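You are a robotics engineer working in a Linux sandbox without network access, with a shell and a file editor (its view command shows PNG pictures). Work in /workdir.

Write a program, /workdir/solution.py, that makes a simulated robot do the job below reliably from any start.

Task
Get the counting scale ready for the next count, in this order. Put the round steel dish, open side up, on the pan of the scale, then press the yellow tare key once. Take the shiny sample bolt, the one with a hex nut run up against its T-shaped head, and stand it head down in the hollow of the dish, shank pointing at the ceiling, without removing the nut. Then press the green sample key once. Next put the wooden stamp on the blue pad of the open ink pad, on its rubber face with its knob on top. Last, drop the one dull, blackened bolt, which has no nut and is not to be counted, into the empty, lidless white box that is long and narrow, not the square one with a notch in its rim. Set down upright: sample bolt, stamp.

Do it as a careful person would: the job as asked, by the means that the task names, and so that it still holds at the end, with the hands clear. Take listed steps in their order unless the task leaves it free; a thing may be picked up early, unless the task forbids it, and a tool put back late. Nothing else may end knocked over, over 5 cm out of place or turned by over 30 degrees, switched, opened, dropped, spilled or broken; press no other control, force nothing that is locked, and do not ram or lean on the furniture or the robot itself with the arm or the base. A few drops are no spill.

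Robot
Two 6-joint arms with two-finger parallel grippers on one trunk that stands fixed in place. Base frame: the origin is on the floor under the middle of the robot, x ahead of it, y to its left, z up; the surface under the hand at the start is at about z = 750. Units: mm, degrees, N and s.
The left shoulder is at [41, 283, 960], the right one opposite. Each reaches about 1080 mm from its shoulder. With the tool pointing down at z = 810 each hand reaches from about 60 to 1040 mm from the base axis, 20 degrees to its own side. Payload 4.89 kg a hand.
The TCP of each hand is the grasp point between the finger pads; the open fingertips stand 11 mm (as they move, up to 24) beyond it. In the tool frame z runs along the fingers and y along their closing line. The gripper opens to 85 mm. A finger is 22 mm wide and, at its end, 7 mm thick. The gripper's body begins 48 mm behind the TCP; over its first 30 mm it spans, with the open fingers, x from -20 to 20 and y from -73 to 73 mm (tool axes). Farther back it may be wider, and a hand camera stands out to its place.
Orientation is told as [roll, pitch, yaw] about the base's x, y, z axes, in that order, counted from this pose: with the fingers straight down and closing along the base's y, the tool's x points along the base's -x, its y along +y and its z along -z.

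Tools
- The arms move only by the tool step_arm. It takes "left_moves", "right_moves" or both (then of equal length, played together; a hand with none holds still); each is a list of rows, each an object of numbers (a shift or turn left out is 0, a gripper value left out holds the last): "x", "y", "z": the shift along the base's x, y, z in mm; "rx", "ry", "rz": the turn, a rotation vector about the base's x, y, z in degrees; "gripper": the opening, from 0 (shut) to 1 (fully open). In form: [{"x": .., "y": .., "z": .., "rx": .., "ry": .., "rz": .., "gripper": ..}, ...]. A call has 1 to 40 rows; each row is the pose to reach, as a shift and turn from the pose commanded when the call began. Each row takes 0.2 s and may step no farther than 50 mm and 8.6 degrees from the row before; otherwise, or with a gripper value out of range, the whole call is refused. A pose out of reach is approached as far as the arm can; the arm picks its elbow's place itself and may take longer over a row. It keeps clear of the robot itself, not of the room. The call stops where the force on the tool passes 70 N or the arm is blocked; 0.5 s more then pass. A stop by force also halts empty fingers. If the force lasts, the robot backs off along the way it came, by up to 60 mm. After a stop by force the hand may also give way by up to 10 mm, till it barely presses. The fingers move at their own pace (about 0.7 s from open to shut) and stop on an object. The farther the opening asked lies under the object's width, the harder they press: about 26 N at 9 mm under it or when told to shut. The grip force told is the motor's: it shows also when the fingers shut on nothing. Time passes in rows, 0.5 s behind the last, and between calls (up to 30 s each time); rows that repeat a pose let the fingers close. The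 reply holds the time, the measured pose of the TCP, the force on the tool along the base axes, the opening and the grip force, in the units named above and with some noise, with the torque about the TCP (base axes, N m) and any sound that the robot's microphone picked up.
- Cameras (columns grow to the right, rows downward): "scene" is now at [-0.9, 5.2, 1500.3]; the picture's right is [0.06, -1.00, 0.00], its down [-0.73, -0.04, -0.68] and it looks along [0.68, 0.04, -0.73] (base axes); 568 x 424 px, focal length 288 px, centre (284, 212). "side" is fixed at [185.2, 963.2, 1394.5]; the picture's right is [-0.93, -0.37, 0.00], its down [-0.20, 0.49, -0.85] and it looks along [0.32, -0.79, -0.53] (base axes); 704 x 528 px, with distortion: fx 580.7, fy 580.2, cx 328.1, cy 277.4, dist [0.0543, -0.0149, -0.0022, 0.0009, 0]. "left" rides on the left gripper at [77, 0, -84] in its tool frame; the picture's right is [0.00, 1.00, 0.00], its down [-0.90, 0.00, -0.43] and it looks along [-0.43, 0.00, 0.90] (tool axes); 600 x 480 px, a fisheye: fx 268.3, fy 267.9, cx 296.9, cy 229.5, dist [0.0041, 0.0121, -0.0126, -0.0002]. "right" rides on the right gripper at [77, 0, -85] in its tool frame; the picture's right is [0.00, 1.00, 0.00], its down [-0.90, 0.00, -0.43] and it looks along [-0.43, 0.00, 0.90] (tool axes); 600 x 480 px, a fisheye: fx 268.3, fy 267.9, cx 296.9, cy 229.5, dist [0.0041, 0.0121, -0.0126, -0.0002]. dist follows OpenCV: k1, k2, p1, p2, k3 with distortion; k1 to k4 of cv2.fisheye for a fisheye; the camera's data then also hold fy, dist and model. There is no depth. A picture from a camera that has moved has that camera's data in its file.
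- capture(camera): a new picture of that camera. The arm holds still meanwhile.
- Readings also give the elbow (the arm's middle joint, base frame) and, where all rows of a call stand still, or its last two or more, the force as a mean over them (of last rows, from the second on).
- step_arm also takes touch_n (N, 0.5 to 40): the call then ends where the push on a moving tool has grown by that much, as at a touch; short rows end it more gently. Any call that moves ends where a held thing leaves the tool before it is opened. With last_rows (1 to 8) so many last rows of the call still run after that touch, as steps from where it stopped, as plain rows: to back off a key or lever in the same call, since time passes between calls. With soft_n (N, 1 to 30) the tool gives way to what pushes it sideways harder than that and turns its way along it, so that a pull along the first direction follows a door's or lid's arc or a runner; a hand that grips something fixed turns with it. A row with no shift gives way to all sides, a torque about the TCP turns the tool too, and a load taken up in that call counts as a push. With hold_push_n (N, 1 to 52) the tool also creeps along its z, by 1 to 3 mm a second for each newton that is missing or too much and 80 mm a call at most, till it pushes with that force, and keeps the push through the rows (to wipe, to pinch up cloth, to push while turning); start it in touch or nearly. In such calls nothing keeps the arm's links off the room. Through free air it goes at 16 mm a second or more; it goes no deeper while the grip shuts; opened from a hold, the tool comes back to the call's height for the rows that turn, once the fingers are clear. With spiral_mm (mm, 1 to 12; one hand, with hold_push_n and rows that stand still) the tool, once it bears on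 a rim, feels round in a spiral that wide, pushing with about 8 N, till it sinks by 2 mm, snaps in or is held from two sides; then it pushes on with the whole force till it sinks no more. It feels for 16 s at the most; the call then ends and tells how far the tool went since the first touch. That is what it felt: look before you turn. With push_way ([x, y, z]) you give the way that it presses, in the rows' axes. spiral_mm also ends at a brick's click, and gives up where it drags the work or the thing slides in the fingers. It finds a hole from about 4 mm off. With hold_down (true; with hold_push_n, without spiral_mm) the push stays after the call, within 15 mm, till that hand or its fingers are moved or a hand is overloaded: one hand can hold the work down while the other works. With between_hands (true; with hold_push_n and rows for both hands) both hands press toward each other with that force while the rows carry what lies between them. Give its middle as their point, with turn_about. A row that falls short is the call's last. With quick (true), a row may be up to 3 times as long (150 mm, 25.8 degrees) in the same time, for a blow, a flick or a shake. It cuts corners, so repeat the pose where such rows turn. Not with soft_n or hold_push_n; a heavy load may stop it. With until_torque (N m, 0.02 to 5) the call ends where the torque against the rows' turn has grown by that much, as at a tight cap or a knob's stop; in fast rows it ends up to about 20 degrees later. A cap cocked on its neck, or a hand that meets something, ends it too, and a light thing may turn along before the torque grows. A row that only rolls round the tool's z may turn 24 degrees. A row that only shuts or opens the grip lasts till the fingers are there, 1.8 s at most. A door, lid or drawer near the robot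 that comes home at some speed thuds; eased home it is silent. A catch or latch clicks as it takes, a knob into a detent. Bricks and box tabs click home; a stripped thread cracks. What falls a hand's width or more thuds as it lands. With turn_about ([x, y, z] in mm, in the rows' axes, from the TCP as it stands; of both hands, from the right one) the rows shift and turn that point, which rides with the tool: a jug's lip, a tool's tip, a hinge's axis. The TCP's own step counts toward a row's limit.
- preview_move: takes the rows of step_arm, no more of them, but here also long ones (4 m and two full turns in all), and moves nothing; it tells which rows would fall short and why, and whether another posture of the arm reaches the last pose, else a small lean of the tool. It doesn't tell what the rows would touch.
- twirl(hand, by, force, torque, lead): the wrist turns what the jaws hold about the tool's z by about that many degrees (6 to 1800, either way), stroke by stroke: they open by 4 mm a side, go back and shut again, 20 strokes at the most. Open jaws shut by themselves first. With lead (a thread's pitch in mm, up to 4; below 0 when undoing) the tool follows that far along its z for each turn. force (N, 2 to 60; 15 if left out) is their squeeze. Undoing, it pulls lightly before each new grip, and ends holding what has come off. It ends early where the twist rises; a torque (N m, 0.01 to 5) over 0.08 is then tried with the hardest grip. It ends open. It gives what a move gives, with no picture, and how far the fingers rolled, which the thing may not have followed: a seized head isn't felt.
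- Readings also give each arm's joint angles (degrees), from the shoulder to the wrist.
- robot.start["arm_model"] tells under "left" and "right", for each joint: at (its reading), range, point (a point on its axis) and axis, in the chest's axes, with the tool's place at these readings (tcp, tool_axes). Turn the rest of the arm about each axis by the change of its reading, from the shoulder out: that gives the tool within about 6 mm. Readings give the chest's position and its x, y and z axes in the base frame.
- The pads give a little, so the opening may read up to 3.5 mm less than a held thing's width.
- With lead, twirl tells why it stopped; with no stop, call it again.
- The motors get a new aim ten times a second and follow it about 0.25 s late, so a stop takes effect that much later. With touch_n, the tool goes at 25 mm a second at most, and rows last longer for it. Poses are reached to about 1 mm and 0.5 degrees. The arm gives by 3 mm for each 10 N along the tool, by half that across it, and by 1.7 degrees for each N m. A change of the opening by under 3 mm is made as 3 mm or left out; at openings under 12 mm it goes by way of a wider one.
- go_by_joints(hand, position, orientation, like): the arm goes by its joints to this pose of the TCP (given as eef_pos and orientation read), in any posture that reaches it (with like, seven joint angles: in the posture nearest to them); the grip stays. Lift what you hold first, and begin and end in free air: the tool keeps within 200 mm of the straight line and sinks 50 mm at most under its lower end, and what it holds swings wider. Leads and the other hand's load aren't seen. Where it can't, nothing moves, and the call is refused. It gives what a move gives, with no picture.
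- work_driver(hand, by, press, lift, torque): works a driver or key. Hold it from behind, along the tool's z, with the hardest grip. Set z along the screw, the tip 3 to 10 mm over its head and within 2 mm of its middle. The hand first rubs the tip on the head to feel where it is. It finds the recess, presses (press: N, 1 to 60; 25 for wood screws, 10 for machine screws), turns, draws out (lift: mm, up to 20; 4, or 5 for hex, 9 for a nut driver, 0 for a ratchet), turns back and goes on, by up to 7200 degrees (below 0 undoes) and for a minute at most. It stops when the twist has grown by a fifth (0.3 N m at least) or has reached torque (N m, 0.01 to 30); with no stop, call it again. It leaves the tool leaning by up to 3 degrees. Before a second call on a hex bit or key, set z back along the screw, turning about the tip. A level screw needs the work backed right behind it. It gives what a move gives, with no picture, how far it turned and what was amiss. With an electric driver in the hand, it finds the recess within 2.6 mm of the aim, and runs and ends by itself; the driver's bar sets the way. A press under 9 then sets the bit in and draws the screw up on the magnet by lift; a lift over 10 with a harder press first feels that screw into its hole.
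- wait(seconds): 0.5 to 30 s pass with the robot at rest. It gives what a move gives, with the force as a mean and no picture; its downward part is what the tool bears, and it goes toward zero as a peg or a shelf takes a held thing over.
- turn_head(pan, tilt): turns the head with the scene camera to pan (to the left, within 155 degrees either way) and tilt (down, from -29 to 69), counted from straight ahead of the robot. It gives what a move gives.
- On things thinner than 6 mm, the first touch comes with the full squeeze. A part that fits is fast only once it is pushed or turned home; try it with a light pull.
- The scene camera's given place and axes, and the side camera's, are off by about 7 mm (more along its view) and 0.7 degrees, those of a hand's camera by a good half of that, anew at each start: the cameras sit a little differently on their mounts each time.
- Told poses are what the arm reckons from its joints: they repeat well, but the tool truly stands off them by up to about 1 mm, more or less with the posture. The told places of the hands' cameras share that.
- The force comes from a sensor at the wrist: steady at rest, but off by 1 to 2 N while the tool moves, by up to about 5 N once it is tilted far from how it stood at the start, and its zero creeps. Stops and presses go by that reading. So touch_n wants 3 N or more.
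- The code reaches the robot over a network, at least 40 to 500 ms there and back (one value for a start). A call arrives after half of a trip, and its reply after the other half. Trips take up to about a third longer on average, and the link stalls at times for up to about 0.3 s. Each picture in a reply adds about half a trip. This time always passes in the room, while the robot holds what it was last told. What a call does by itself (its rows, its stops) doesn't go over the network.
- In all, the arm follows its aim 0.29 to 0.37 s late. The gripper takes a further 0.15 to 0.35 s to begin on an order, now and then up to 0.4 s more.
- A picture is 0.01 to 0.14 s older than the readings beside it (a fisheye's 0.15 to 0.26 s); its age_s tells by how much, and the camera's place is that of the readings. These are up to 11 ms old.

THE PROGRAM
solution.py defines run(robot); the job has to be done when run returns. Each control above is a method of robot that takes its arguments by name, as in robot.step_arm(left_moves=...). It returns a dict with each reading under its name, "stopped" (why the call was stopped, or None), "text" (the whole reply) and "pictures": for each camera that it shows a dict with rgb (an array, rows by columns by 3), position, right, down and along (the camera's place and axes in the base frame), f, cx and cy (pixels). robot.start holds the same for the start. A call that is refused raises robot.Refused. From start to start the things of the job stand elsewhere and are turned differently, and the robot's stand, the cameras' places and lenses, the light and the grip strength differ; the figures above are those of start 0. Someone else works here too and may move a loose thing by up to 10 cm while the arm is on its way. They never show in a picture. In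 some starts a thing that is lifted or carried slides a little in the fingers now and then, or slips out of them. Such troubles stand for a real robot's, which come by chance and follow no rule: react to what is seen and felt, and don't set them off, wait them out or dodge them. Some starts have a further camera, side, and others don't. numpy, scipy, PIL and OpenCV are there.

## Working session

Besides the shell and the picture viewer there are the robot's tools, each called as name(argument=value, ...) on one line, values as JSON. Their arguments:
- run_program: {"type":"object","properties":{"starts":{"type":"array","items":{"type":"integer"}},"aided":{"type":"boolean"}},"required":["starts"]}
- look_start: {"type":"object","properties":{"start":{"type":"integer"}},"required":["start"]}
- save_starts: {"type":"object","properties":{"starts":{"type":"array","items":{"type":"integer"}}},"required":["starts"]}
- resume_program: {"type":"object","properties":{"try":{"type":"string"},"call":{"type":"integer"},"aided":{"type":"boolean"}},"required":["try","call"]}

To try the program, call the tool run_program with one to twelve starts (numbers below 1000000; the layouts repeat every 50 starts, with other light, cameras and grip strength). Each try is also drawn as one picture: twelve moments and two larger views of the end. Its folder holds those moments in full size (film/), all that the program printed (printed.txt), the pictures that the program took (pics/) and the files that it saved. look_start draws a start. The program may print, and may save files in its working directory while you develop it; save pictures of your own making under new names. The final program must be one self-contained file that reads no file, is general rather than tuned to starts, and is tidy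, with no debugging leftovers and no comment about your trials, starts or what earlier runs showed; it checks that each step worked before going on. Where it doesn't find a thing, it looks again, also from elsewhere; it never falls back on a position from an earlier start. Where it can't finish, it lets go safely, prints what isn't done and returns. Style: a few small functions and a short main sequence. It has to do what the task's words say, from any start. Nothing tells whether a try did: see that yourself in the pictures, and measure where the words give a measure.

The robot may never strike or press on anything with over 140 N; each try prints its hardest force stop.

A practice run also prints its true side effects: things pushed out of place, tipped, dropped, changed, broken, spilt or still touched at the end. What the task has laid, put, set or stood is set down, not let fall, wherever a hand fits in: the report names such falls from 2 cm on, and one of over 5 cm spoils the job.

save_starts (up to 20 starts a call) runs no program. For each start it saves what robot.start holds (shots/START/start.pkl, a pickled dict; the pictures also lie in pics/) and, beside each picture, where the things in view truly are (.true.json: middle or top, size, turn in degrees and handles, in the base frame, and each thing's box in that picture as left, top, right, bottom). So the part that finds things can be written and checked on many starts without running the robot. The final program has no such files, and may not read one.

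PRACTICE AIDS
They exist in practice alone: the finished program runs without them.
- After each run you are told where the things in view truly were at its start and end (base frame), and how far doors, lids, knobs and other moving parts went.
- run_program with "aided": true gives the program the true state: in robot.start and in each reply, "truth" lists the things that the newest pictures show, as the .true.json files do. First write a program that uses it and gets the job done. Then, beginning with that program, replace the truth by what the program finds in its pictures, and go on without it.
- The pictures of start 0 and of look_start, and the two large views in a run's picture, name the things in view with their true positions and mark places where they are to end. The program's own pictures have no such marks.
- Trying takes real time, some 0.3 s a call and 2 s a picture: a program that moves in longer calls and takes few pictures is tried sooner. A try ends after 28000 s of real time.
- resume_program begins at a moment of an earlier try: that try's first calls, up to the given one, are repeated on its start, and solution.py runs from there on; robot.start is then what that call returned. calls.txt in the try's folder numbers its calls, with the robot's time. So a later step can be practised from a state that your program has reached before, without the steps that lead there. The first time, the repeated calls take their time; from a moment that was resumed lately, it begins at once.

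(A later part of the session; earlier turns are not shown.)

```bash
cd /workdir/dev; wc -l p*.py; cat p0_head.py p1_see.py
```

```text
  133 p0_head.py
  207 p1_see.py
  146 p2_arm.py
   90 p3_bench.py
  424 p4_job.py
   10 pics.py
 1010 total
"""Gets the counting scale ready: dish, tare, sample bolt, sample key, stamp, blackened bolt.

The left hand carries everything and the right hand presses the keys. Things are found by matching
their outlines in pictures redrawn as maps of a level plane. Units are mm, degrees and N.
"""
from contextlib import suppress
from copy import copy
from dataclasses import astuple, dataclass, field
from functools import cached_property
from itertools import product

import cv2
import numpy as np
from scipy.optimize import least_squares
from scipy.spatial.transform import Rotation

# Heights in the base frame.
BENCH = 750.0
KEY_TOP = BENCH + 42
PAN_TOP = BENCH + 62
TRAVEL = BENCH + 200

# Sizes of the things.
DISH_RADIUS, DISH_HEIGHT, DISH_FLOOR, DISH_FLARE = 75.0, 42.0, 14.0, 20.0
BOLT_LENGTH, BOLT_SLOPE = 57.0, 5.0
STAMP_SIZE, KNOB = (62.0, 30.0), 68.0
PAD_SIZE, PAD_HEIGHT = (96.0, 58.0), 14.0
BOX_SIZE, BOX_HEIGHT = (208.0, 142.0), 100.0

# The scale in its own frame: from the tare key, x toward the pan and y toward the displays.
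KEYS = {"yellow": (0.0, 0.0), "green": (0.0, -26.3), "red": (0.0, -79.0)}
PAN_MIDDLE, PAN_SIZE, SCALE_SIZE = (114.0, 24.0), (165.0, 242.0), (230.0, 250.0)
BENCH_AREA = np.array([(-45.0, -180.0), (850.0, -180.0), (850.0, 1000.0), (-45.0, 1000.0)])

# The robot: its left shoulder, from where on it has to lean the tool, its fingers' length, and a slanting grasp.
SHOULDER = np.array([41.0, 283.0, 960.0])
FAR = 800.0
FINGERTIPS = 23.3
SLANT = 33.0

DOWN = np.diag([-1.0, 1.0, -1.0])
UP = np.array([0.0, 0.0, 1.0])


class Trouble(Exception):
    """A step that went wrong."""


class Cramped(Trouble):
    """The hand has no room or no reach for what it is to do."""


# ---------------------------------------------------------------- geometry

def turn(axis, degrees):
    """The rotation matrix for the rotation vector `axis` times `degrees`."""
    return cv2.Rodrigues(np.asarray(axis, float) * np.radians(degrees))[0]


def rotation_vector(matrix):
    return Rotation.from_matrix(matrix).as_rotvec(degrees=True)


def heading(degrees):
    """The level unit vector at this angle from the base's x."""
    return np.array([np.cos(np.radians(degrees)), np.sin(np.radians(degrees)), 0.0])


def bearing(vector):
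    return float(np.degrees(np.arctan2(vector[1], vector[0])))


def wrap(degrees, period=360):
    return (degrees + period / 2) % period - period / 2


def at_height(point, z):
    return np.array([point[0], point[1], z], float)


def apart(a, b):
    """The level distance between two points."""
    return float(np.hypot(a[0] - b[0], a[1] - b[1]))


def rectangle(length, width, middle=0.0):
    return np.array([(1, 1), (-1, 1), (-1, -1), (1, -1)]) * (length / 2, width / 2) + (middle, 0)


def stepped(start, *steps):
    """An outline along x that is made of steps, each given by its end and its width."""
    starts = [start, *(end for end, _ in steps)]
    side = np.array([(x, width / 2) for begin, (end, width) in zip(starts, steps) for x in (begin, end)])
    return np.vstack([side, side[::-1] * (1, -1)])


def circle(radius):
    return np.array([radius * heading(a)[:2] for a in range(0, 360, 10)])


def outside(outline, points):
    """How far each point lies outside an outline, seen from above; below 0 where it lies inside."""
    return np.array([-cv2.pointPolygonTest(np.float32(outline), (float(p[0]), float(p[1])), True) for p in points])


def within(outline, point):
    return outside(outline, [point])[0] < 0


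def along(outline, spacing):
    """Evenly spaced points on a closed outline, and its direction (radians) at each."""
    points, directions = [], []
    for a, b in zip(outline, np.roll(outline, -1, axis=0)):
        count = max(1, round(np.linalg.norm(b - a) / spacing))
        points += [a + (b - a) * (i + 0.5) / count for i in range(count)]
        directions += [np.arctan2(b[1] - a[1], b[0] - a[0])] * count
    return np.array(points), np.array(directions)


@dataclass
class Found:
    """Where a thing is: the middle of its foot, its turn, and how well it matched."""
    place: np.ndarray
    yaw: float = 0.0
    score: float = 0.0

    def point(self, local, z=None):
        """A point of the thing's own frame, in the base frame."""
        point = self.place + local[0] * heading(self.yaw) + local[1] * heading(self.yaw + 90)
        return point if z is None else at_height(point, z)

    def points(self, outline):
        return np.asarray(outline) @ turn(UP, self.yaw)[:2, :2].T + self.place[:2]


# ---------------------------------------------------------------- pictures

# Hue, its spread, and the least saturation.
HUES = {"yellow": (45, 16, 0.40), "green": (138, 30, 0.22), "red": (2, 16, 0.40),
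        "blue": (222, 18, 0.28), "brown": (27, 20, 0.24)}
# Weights of red, green and blue that bring steel out against the grey bench and against brown card.
TINTS = {"steel": (30, -45, 15), "steel on card": (-4, 0, 4)}


class View:
    """A picture with its camera; `mount` corrects the camera's told place and axes."""

    def __init__(self, picture, mount=np.zeros(6)):
        self.picture = picture
        u, _, vt = np.linalg.svd(np.array([picture[k] for k in ("right", "down", "along")]).T)
        self.place = np.array(picture["position"]) + u @ vt @ mount[:3]
        self.axes = u @ vt @ turn(mount[3:], 1)
        self.fisheye = picture.get("model") == "fisheye"

    @cached_property
    def rgb(self):
        """The picture with its colour cast taken out."""
        rgb = self.picture["rgb"].astype(np.float32)
        few = rgb[::6, ::6].reshape(-1, 3)
        top = few.max(axis=1)
        grey = few[(top > 50) & (top < 240) & (np.ptp(few, axis=1) < 0.25 * top)]
        if len(grey) < 100:
            return rgb
        return rgb / np.median(grey / grey.mean(axis=1, keepdims=True), axis=0)

    def project(self, points):
        """The pixels at which these points of the base frame show."""
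        p = self.picture
        x, y, z = np.moveaxis((points - self.place) @ self.axes, -1, 0)
        if self.fisheye:
            radius = np.hypot(x, y) + 1e-9
            angle = np.arctan2(radius, z)
            scale = angle * np.polyval([*p["dist"][::-1], 1], angle ** 2) / radius
        else:
            scale = 1 / np.maximum(z, 1e-3)
        return np.stack([p["f"] * x * scale + p["cx"], p.get("fy", p["f"]) * y * scale + p["cy"]], -1)

    def sample(self, grid):
        """The colours at a grid of points, and which of them show clear of the fingers."""
        pixels = np.float32(self.project(np.asarray(grid)))
        rows, columns = self.rgb.shape[:2]
        u, v = pixels[..., 0], pixels[..., 1]
        shown = (u > 2) & (u < columns - 3) & (v > 2) & (v < rows - 3)
        if self.fisheye:
            fingers = np.where(np.abs(u - columns / 2) < 0.21 * columns, 0.54, 0.68) * rows
            shown &= (np.hypot(u - columns / 2, v - rows / 2) < 0.47 * columns) & (v < fingers)
        return cv2.remap(self.rgb, pixels, None, cv2.INTER_LINEAR), shown

    def tipped(self, foot):
        """The view with the room so turned that what stands at `foot` lies at the origin, top toward -x."""
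        facing = heading(bearing(self.place - foot))
        frame = np.array([-UP, np.cross(facing, -UP), facing])
        view = copy(self)
        view.place, view.axes = frame @ (self.place - foot), frame @ self.axes
        return view


class Map:
    """A view redrawn on a level plane: rows run along the base's x and columns along its y."""

    def __init__(self, view, middle, half, cell):
        self.cell = cell
        counts = np.ceil(np.broadcast_to(half, 2) / cell)
        x, y = (middle[i] + cell * np.arange(-n, n + 1) for i, n in enumerate(counts))
        self.grid = np.stack(np.meshgrid(x, y, [middle[2]], indexing="ij"), -1)[:, :, 0]
        self.rgb, self.shown = view.sample(self.grid)
        self.blur = max(0.8, 0.8 * np.linalg.norm(view.place - middle) / view.picture["f"] / cell)

    def colour(self, name):
        """How well each cell has the named colour, from 0 to 1."""
        if name in TINTS:
            return self.metal(TINTS[name])
        hue, spread, least = HUES[name]
        h, s, v = cv2.split(cv2.cvtColor(self.rgb, cv2.COLOR_RGB2HSV))
        fit = np.clip(3 * (1 - np.abs(wrap(h - hue)) / spread) + 0.5, 0, 1)
        return fit * np.clip((s - least) / 0.1 + 0.5, 0, 1) * (v > 12) * self.shown

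    def metal(self, weights):
        """Metal has another tint than the ground round it, and is brighter where it shines; a shadow is not."""
        def excess(values):
            levels = np.clip(128 + 18 * values, 0, 255)
            return (levels - 0.5 - cv2.medianBlur(np.uint8(levels), 2 * round(25 / self.cell) + 1)) / 18

        rgb = cv2.GaussianBlur(self.rgb, (0, 0), max(self.blur, 1.2 / self.cell))
        grey = np.minimum(rgb.mean(axis=2), 255)
        tint, shine = np.log(rgb + 10) @ weights, 1.7 * np.log((grey + 10) / (262 - grey))
        return np.clip(excess(tint) + np.maximum(0, excess(shine)), -0.3, 1) * self.shown

    def edges(self):
        """Edge strength from 0 to 1, as a complex number whose angle is twice the edge's direction."""
        light = cv2.GaussianBlur(np.log(self.rgb + 25), (0, 0), self.blur)
        slope_x, slope_y = np.gradient(light * self.blur, axis=(0, 1))
        square = np.mean((slope_y - 1j * slope_x) ** 2, axis=2)
        size = np.sqrt(np.abs(square))
        usable = cv2.erode(np.uint8(self.shown), np.ones((5, 5))) > 0
        faint = max(0.02, 3 * np.median(size[usable])) if usable.any() else 1.0
        return square / (size * np.hypot(size, faint) + 1e-9) * usable

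    def patches(self, mask, least, most=np.inf):
        """The points of each connected patch whose area lies between these many mm^2."""
        _, labels, stats, _ = cv2.connectedComponentsWithStats(np.uint8(mask))
        return [self.grid[labels == i] for i, area in enumerate(stats[:, 4] * self.cell ** 2)
                if i and least < area < most]


@dataclass
class Shape:
    """A thing as seen from above: its outlines, their height over its foot, and its colour."""
    outlines: list
    height: float
    period: int = 0
    colour: str = ""
    halo: float = 6.0

    @property
    def reach(self):
        return max(np.linalg.norm(o, axis=1).max() for o in self.outlines) + 2 * self.halo

    def stencil(self, yaw, cell):
        """Weights for a map's edges and colour that add up to 1 where the thing fits perfectly."""
        half = int(np.ceil(self.reach / cell))
        stencil = np.zeros((2 * half + 1, 2 * half + 1, 3), np.float32)
        outlines = [o @ turn(UP, yaw)[:2, :2].T / cell + half for o in self.outlines]
        points, directions = map(np.concatenate, zip(*(along(o, 0.5) for o in outlines)))
        weights = np.stack([np.cos(2 * directions), np.sin(2 * directions)], 1) / len(points)
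        np.add.at(stencil[..., :2], tuple(np.int32(np.round(points)).T), weights)
        if not self.colour:
            return stencil
        body = np.zeros(stencil.shape[:2], np.uint8)
        for outline in outlines:
            cv2.fillPoly(body, [np.int32(outline[:, ::-1] * 16)], 1, shift=4)
        gap = cv2.distanceTransform(1 - body, cv2.DIST_L2, 3) * cell
        ring = (gap > self.halo) & (gap <= 2 * self.halo + cell / 2)
        stencil[..., 2] = body / body.sum() - ring / ring.sum()
        return stencil / 2


def match(view, shape, middle, half, cell, yaws, count=1):
    """The best places for the shape's foot within `half` of `middle`, the best first."""
    plane = Map(view, middle + shape.height * UP, np.add(half, shape.reach + cell), cell)
    edges = plane.edges()
    colour = plane.colour(shape.colour) if shape.colour else np.zeros(edges.shape)
    layers = np.float32(np.dstack([edges.real, edges.imag, colour]))
    scores = np.array([cv2.matchTemplate(layers, shape.stencil(yaw, cell), cv2.TM_CCORR) for yaw in yaws])
    best = cv2.GaussianBlur(scores.max(axis=0), (0, 0), 0.7)
    border = (layers.shape[0] - best.shape[0]) // 2
    found = []
    for _ in range(count):
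        row, column = np.unravel_index(best.argmax(), best.shape)
        place = at_height(plane.grid[row + border, column + border], middle[2])
        found.append(Found(place, float(yaws[scores[:, row, column].argmax()]), float(best[row, column])))
        cv2.circle(best, (int(column), int(row)), int(0.8 * shape.reach / cell), -1.0, -1)
    return found


def locate(view, shape, middle, half, count=1):
    """Matches the shape coarsely at every turn, then finely round each of the best places."""
    cell = max(1.0, 0.8 * np.linalg.norm(view.place - middle) / view.picture["f"], shape.reach / 60)
    rough = match(view, shape, middle, half, cell, np.arange(0, shape.period or 1, 6), count)
    spread = np.arange(-6, 7, 1.0) if shape.period else np.zeros(1)
    return [match(view, shape, f.place, 2 * cell, cell / 2, f.yaw + spread)[0] for f in rough]


def find_keys(view, middle, half):
    """The yellow, green and red keys where they stand in a row at the right spacing, or None."""
    middle = at_height(middle, KEY_TOP)
    plane = Map(view, middle, half, max(0.5, np.linalg.norm(view.place - middle) / 600))
    patches = [[p.mean(axis=0) for p in plane.patches(plane.colour(name) > 0.5, 100, 800)] for name in KEYS]
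    rows = [np.array(keys) for keys in product(*patches) if apart(keys[0], keys[1]) < 40]
    misfits = [np.abs(scale_from(keys).points(list(KEYS.values())) - keys[:, :2]).max() for keys in rows]
    return rows[np.argmin(misfits)] if rows and min(misfits) < 7 else None


def scale_from(keys):
    """The scale's frame, given the places of its keys."""
    yaw = bearing(keys[0] - keys[2]) - 90
    return Found(Found(np.mean(keys, axis=0), yaw).point(-np.mean(list(KEYS.values()), axis=0)), yaw)


def find_cartons(view):
    """Outlines, with a margin, of the bench that large brown things stand on or hide."""
    plane = Map(view, np.array([650, 100, BENCH]), (330, 900), 4)
    cores = cv2.erode(np.uint8(plane.colour("brown") > 0.5), np.ones((17, 17)), borderValue=0)
    patches = plane.patches(cv2.dilate(cores, np.ones((27, 27))), 30000)
    return [cv2.convexHull(np.float32(patch[:, :2]))[:, 0] for patch in patches]


def has_nut(view, bolt):
    """A bare shank looks the same all along, whereas a nut makes a step in it near the head."""
    grid = [[bolt.point((x, y)) + 6 * UP for y in range(-4, 5)] for x in range(8, 19)]
    light = np.log(view.sample(grid)[0].mean(axis=2) + 10)
    steps = [light[i + 4:i + 7].mean(axis=0) - light[i:i + 3].mean(axis=0) for i in range(5)]
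    return np.abs(steps).mean(axis=1).max() > 0.10


def is_dull(view, bolt):
    """Whether the shank is darker than the ground round it."""
    shank = view.sample([[bolt.point((x, y)) + 6 * UP for y in range(-4, 5)] for x in range(-24, 20)])[0]
    ground = view.sample([[bolt.point(p) for p in circle(45)]])[0]
    return shank.mean() < np.median(ground)
```

```bash
cd /workdir/dev; cat p2_arm.py p3_bench.py
```

```text
# ---------------------------------------------------------------- hands

# Boxes round the hand in the tool's frame: from x, to x, half width in y, from z, to z.
HAND_BOXES = [(-11, 11, 27, -17, 24), (-13, 13, 48, -38, -17), (-20, 20, 70, -105, -38),
              (-56, 0, 17, -125, -86), (60, 100, 15, -120, -87), (-40, 40, 40, -190, -105),
              (-60, 60, 60, -290, -190)]
HAND_POINTS = np.array([point for x0, x1, y, z0, z1 in HAND_BOXES for point in product(
    *(np.linspace(a, b, 2 + (b - a) // 20) for a, b in ((x0, x1), (-y, y), (z0, z1))))])
CAMERA_OFFSET = 77.0


@dataclass
class Pose:
    """The tool: spun about the vertical, then leant so that the fingers point along `lean`."""
    place: np.ndarray
    spin: float = 0.0
    lean: np.ndarray = field(default_factory=lambda: np.zeros(3))

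    @property
    def axes(self):
        return turn(np.cross(self.lean, UP), 1) @ turn(UP, self.spin) @ DOWN

    def shifted(self, shift):
        return Pose(self.place + shift, self.spin, self.lean)

    def at(self, z):
        return Pose(at_height(self.place, z), self.spin, self.lean)

    def by(self, offset):
        """The pose that brings this point of the tool's frame to `place`, in the TCP's stead."""
        return self.shifted(-self.axes @ offset)

    def toward(self, goal, share):
        return Pose(*(a + (b - a) * share for a, b in zip(astuple(self), astuple(goal))))

    def gap(self, goal):
        """The distance to another pose, and the angle at most."""
        angle = abs(goal.spin - self.spin) + np.linalg.norm(goal.lean - self.lean)
        return np.linalg.norm(goal.place - self.place), angle

    def clearance(self, obstacles):
        """The hand's least distance from obstacles that are given as (outline, top)."""
        points = self.place + HAND_POINTS @ self.axes.T
        return min(np.maximum(outside(outline, points), points[:, 2] - top).min() for outline, top in obstacles)


class Hand:
    """One arm with its gripper and camera."""

    def __init__(self, robot, side):
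        self.robot, self.side = robot, side
        self.readings = robot.start
        self.mount = np.zeros(6)

    @property
    def pose(self):
        axes = Rotation.from_euler("xyz", self.readings[self.side + "_orientation"], degrees=True).as_matrix() @ DOWN
        lean = heading(bearing(axes[:, 2])) * np.degrees(np.arccos(min(1, -axes[2, 2])))
        spin = bearing(turn(np.cross(lean, UP), -1) @ -axes[:, 0])
        return Pose(np.array(self.readings[self.side + "_eef_pos"]), spin, lean)

    @property
    def width(self):
        return self.readings[self.side + "_width"]

    def rows(self, goal, step):
        start = self.pose
        distance, angle = start.gap(goal)
        count = int(np.clip(np.ceil(max(distance / step, angle / 7)), 1, 40))
        poses = [start.toward(goal, (i + 1) / count) for i in range(count)]
        moves = [(*(p.place - start.place), *rotation_vector(p.axes @ start.axes.T)) for p in poses]
        return {self.side + "_moves": [dict(zip(("x", "y", "z", "rx", "ry", "rz"), map(float, m))) for m in moves]}

    def go(self, goal, step=40.0):
        """Moves straight to a pose through free air."""
        self.readings = self.robot.step_arm(**self.rows(goal, step))
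        distance, angle = self.pose.gap(goal)
        if self.readings["stopped"] or distance > 8 or angle > 5:
            raise Trouble(self.readings["stopped"] or f"the {self.side} hand fell short of its goal")

    def feel(self, goal, force=4.0, step=2.0):
        """Moves slowly toward a pose, and tells whether it touched something on the way."""
        self.readings = self.robot.step_arm(**self.rows(goal, step), touch_n=force)
        return bool(self.readings["stopped"])

    def reaches(self, goal):
        return "fall short" not in self.robot.preview_move(**self.rows(goal, 40))["text"]

    def travel(self, goal, height=TRAVEL, step=40.0):
        """Goes to a pose; a long way is made no lower than `height`, and a long reach straight ahead."""
        if apart(self.pose.place, goal.place) > 20 or self.pose.gap(goal)[1] > 15:
            if self.pose.place[2] < height - 5:
                self.go(self.pose.at(height), step)
            above = goal.at(max(goal.place[2], height))
            near, far = sorted((self.pose, above), key=lambda pose: pose.place[0])
            if far.place[0] > FAR > near.place[0]:
                self.go(Pose(np.array([near.place[0], far.place[1], near.place[2]]), far.spin, far.lean), step)
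            if goal.place[2] < height:
                self.go(above, step)
        self.go(goal, step)

    def park(self):
        """Draws the hand back toward the robot, then up and out to its own side."""
        aside = np.array([420.0, 560.0 if self.side == "left" else -560.0, BENCH + 400])
        if apart(self.pose.place, aside) > 20:
            back = np.array([min(self.pose.place[0], aside[0]), self.pose.place[1], aside[2]])
            self.go(Pose(back))
            self.go(Pose(aside))

    def grip(self, opening):
        self.readings = self.robot.step_arm(**{self.side + "_moves": [{"gripper": opening / 85}]})

    def rest(self):
        self.readings = self.robot.wait(seconds=0.5)

    def look(self):
        self.rest()
        return View(self.robot.capture(camera=self.side)["pictures"][self.side], self.mount)

    def calibrate(self, scale):
        """Corrects the camera's mount so that pictures from several poses agree on the keys."""
        side = 1 if self.side == "left" else -1
        sights = []
        for x, y, z, spin in ((40, 170, 300, -30), (40, 140, 300, 90), (120, 140, 220, 90),
                              (120, 140, 160, 0), (120, 140, 120, -30), (40, 140, 120, 0)):
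            self.travel(Pose(scale.point((x, side * y - 40), KEY_TOP + z), scale.yaw + side * spin), KEY_TOP + 120)
            view = View(self.look().picture)
            keys = find_keys(view, scale.place, 160)
            if keys is not None:
                sights.append((view.picture, view.project(keys)))
                scale = scale_from(keys)
        if len(sights) < 4:
            raise Trouble(f"the {self.side} camera does not see the keys")

        def errors(guess):
            keys = np.c_[guess[6:].reshape(3, 2), np.full(3, KEY_TOP)]
            misses = [View(picture, guess[:6]).project(keys) - pixels for picture, pixels in sights]
            return np.r_[np.ravel(misses), guess[:6] / (10, 10, 20, 1, 1, 1)]

        fit = least_squares(errors, np.r_[np.zeros(6), scale.points(list(KEYS.values())).ravel()], loss="soft_l1")
        if np.std(fit.fun) > 1.5:
            raise Trouble("the pictures of the keys disagree")
        self.mount = fit.x[:6]
        return scale_from(np.c_[fit.x[6:].reshape(3, 2), np.full(3, KEY_TOP)])


# ---------------------------------------------------------------- the bench

@dataclass(eq=False)
class Thing:
    """A loose thing: its look, the score of a clear sight of it, its bulk as (outline, height), its grip."""
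    name: str
    shape: Shape
    clear: float
    bulk: list
    width: float = 0.0
    opening: float = 0.0


NUTTED = stepped(-BOLT_LENGTH / 2, (12.5, 9.5), (21.5, 16), (BOLT_LENGTH / 2, 22))
PLAIN = [rectangle(7, 22, 25), rectangle(50, 9.5, -3.5)]
SAMPLE = Thing("sample bolt", Shape([NUTTED], 8, 360, "steel", 2.5), 0.58, [(NUTTED, 17)], width=10, opening=30)
REJECT = Thing("blackened bolt", Shape(PLAIN, 6, 360, "steel", 2.5), 0.62, [(NUTTED, 10)], width=10, opening=26)
DISH = Thing("dish", Shape([circle(DISH_RADIUS - 0.5)], DISH_HEIGHT), 0.52,
             [(circle(DISH_RADIUS), DISH_HEIGHT)], width=4.5, opening=27)
STAMP = Thing("stamp", Shape([rectangle(*STAMP_SIZE)], 20, 180, "brown"), 0.55,
              [(rectangle(*STAMP_SIZE), 24), (circle(15), 78)], width=29, opening=51)
PAD = Thing("ink pad", Shape([rectangle(100, 62)], PAD_HEIGHT, 180, "blue"), 0.55, [(rectangle(112, 215), 16)])
BOX = Thing("long white box", Shape([rectangle(*BOX_SIZE)], BOX_HEIGHT, 180, "brown", 10), 0.60,
            [(rectangle(215, 210), 140)])
BARE_SHANK = Shape([rectangle(40, 9.5)], 0, 180)
BOLT_IN_BOX = Shape(PLAIN, 6, 360, "steel on card", 2.5)


def passes_for(thing, view, found):
    """Tells the two bolts from each other in a close view."""
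    if thing is SAMPLE:
        return found.place[2] > BENCH or has_nut(view, found)
    return thing is not REJECT or (is_dull(view, found) and not has_nut(view, found))


class Bench:
    """What is known of the bench: the scale's frame, the cartons, and where each thing was last seen."""

    def __init__(self):
        self.scale = None
        self.cartons = []
        self.seen = {}

    @property
    def pan(self):
        return Found(self.scale.point(PAN_MIDDLE, PAN_TOP), self.scale.yaw)

    @property
    def scale_outline(self):
        return self.pan.points(rectangle(*SCALE_SIZE, (PAN_SIZE[0] - SCALE_SIZE[0]) / 2))

    def obstacles(self, but=None):
        """All that the hand must keep clear of, as (outline, top)."""
        things = [(found.points(outline), found.place[2] + height)
                  for thing, found in self.seen.items() if thing is not but for outline, height in thing.bulk]
        return [(self.scale_outline, PAN_TOP), *things, *((outline, np.inf) for outline in self.cartons)]

    def faces(self, thing):
        """The level faces that the thing may rest on, as (outline, height, outlines that cover it)."""
        faces = [(self.scale.points(BENCH_AREA), BENCH, [self.scale_outline, *self.cartons])]
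        if thing is DISH:
            faces.append((self.pan.points(rectangle(*PAN_SIZE)), PAN_TOP, []))
        if thing is SAMPLE and SAMPLE in self.seen:
            floor = self.seen[DISH].points(circle(60))
            faces += [(self.pan.points(rectangle(*PAN_SIZE)), PAN_TOP, [floor]), (floor, PAN_TOP + DISH_FLOOR, [])]
        if thing is STAMP and PAD in self.seen:
            pad = self.seen[PAD].points(rectangle(*PAD_SIZE))
            faces[0][2].append(pad)
            faces.append((pad, BENCH + PAD_HEIGHT, []))
        return faces

    def spot(self, view, thing, middle, half, share=0.6):
        """Where within `half` of `middle` the thing matches with this share of a clear score, the best first."""
        found = []
        for outline, z, covers in self.faces(thing):
            low = np.maximum(outline.min(axis=0), np.subtract(middle[:2], half))
            high = np.minimum(outline.max(axis=0), np.add(middle[:2], half))
            if (high > low).all():
                found += [f for f in locate(view, thing.shape, at_height((low + high) / 2, z), (high - low) / 2, 4)
                          if f.score > share * thing.clear and within(outline, f.place)
                          and not any(within(cover, f.place) for cover in covers)]
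        return sorted(found, key=lambda f: -f.score)

    def free_place(self):
        """The roomiest place on the bench beside the scale."""
        places = [self.scale.point(p, BENCH) for p in product((170, 110, 50), range(290, 600, 50))]
        room = np.min([outside(outline, places) for outline, _ in self.obstacles(SAMPLE)], axis=0)
        return places[np.minimum(room, 110).argmax()]
```

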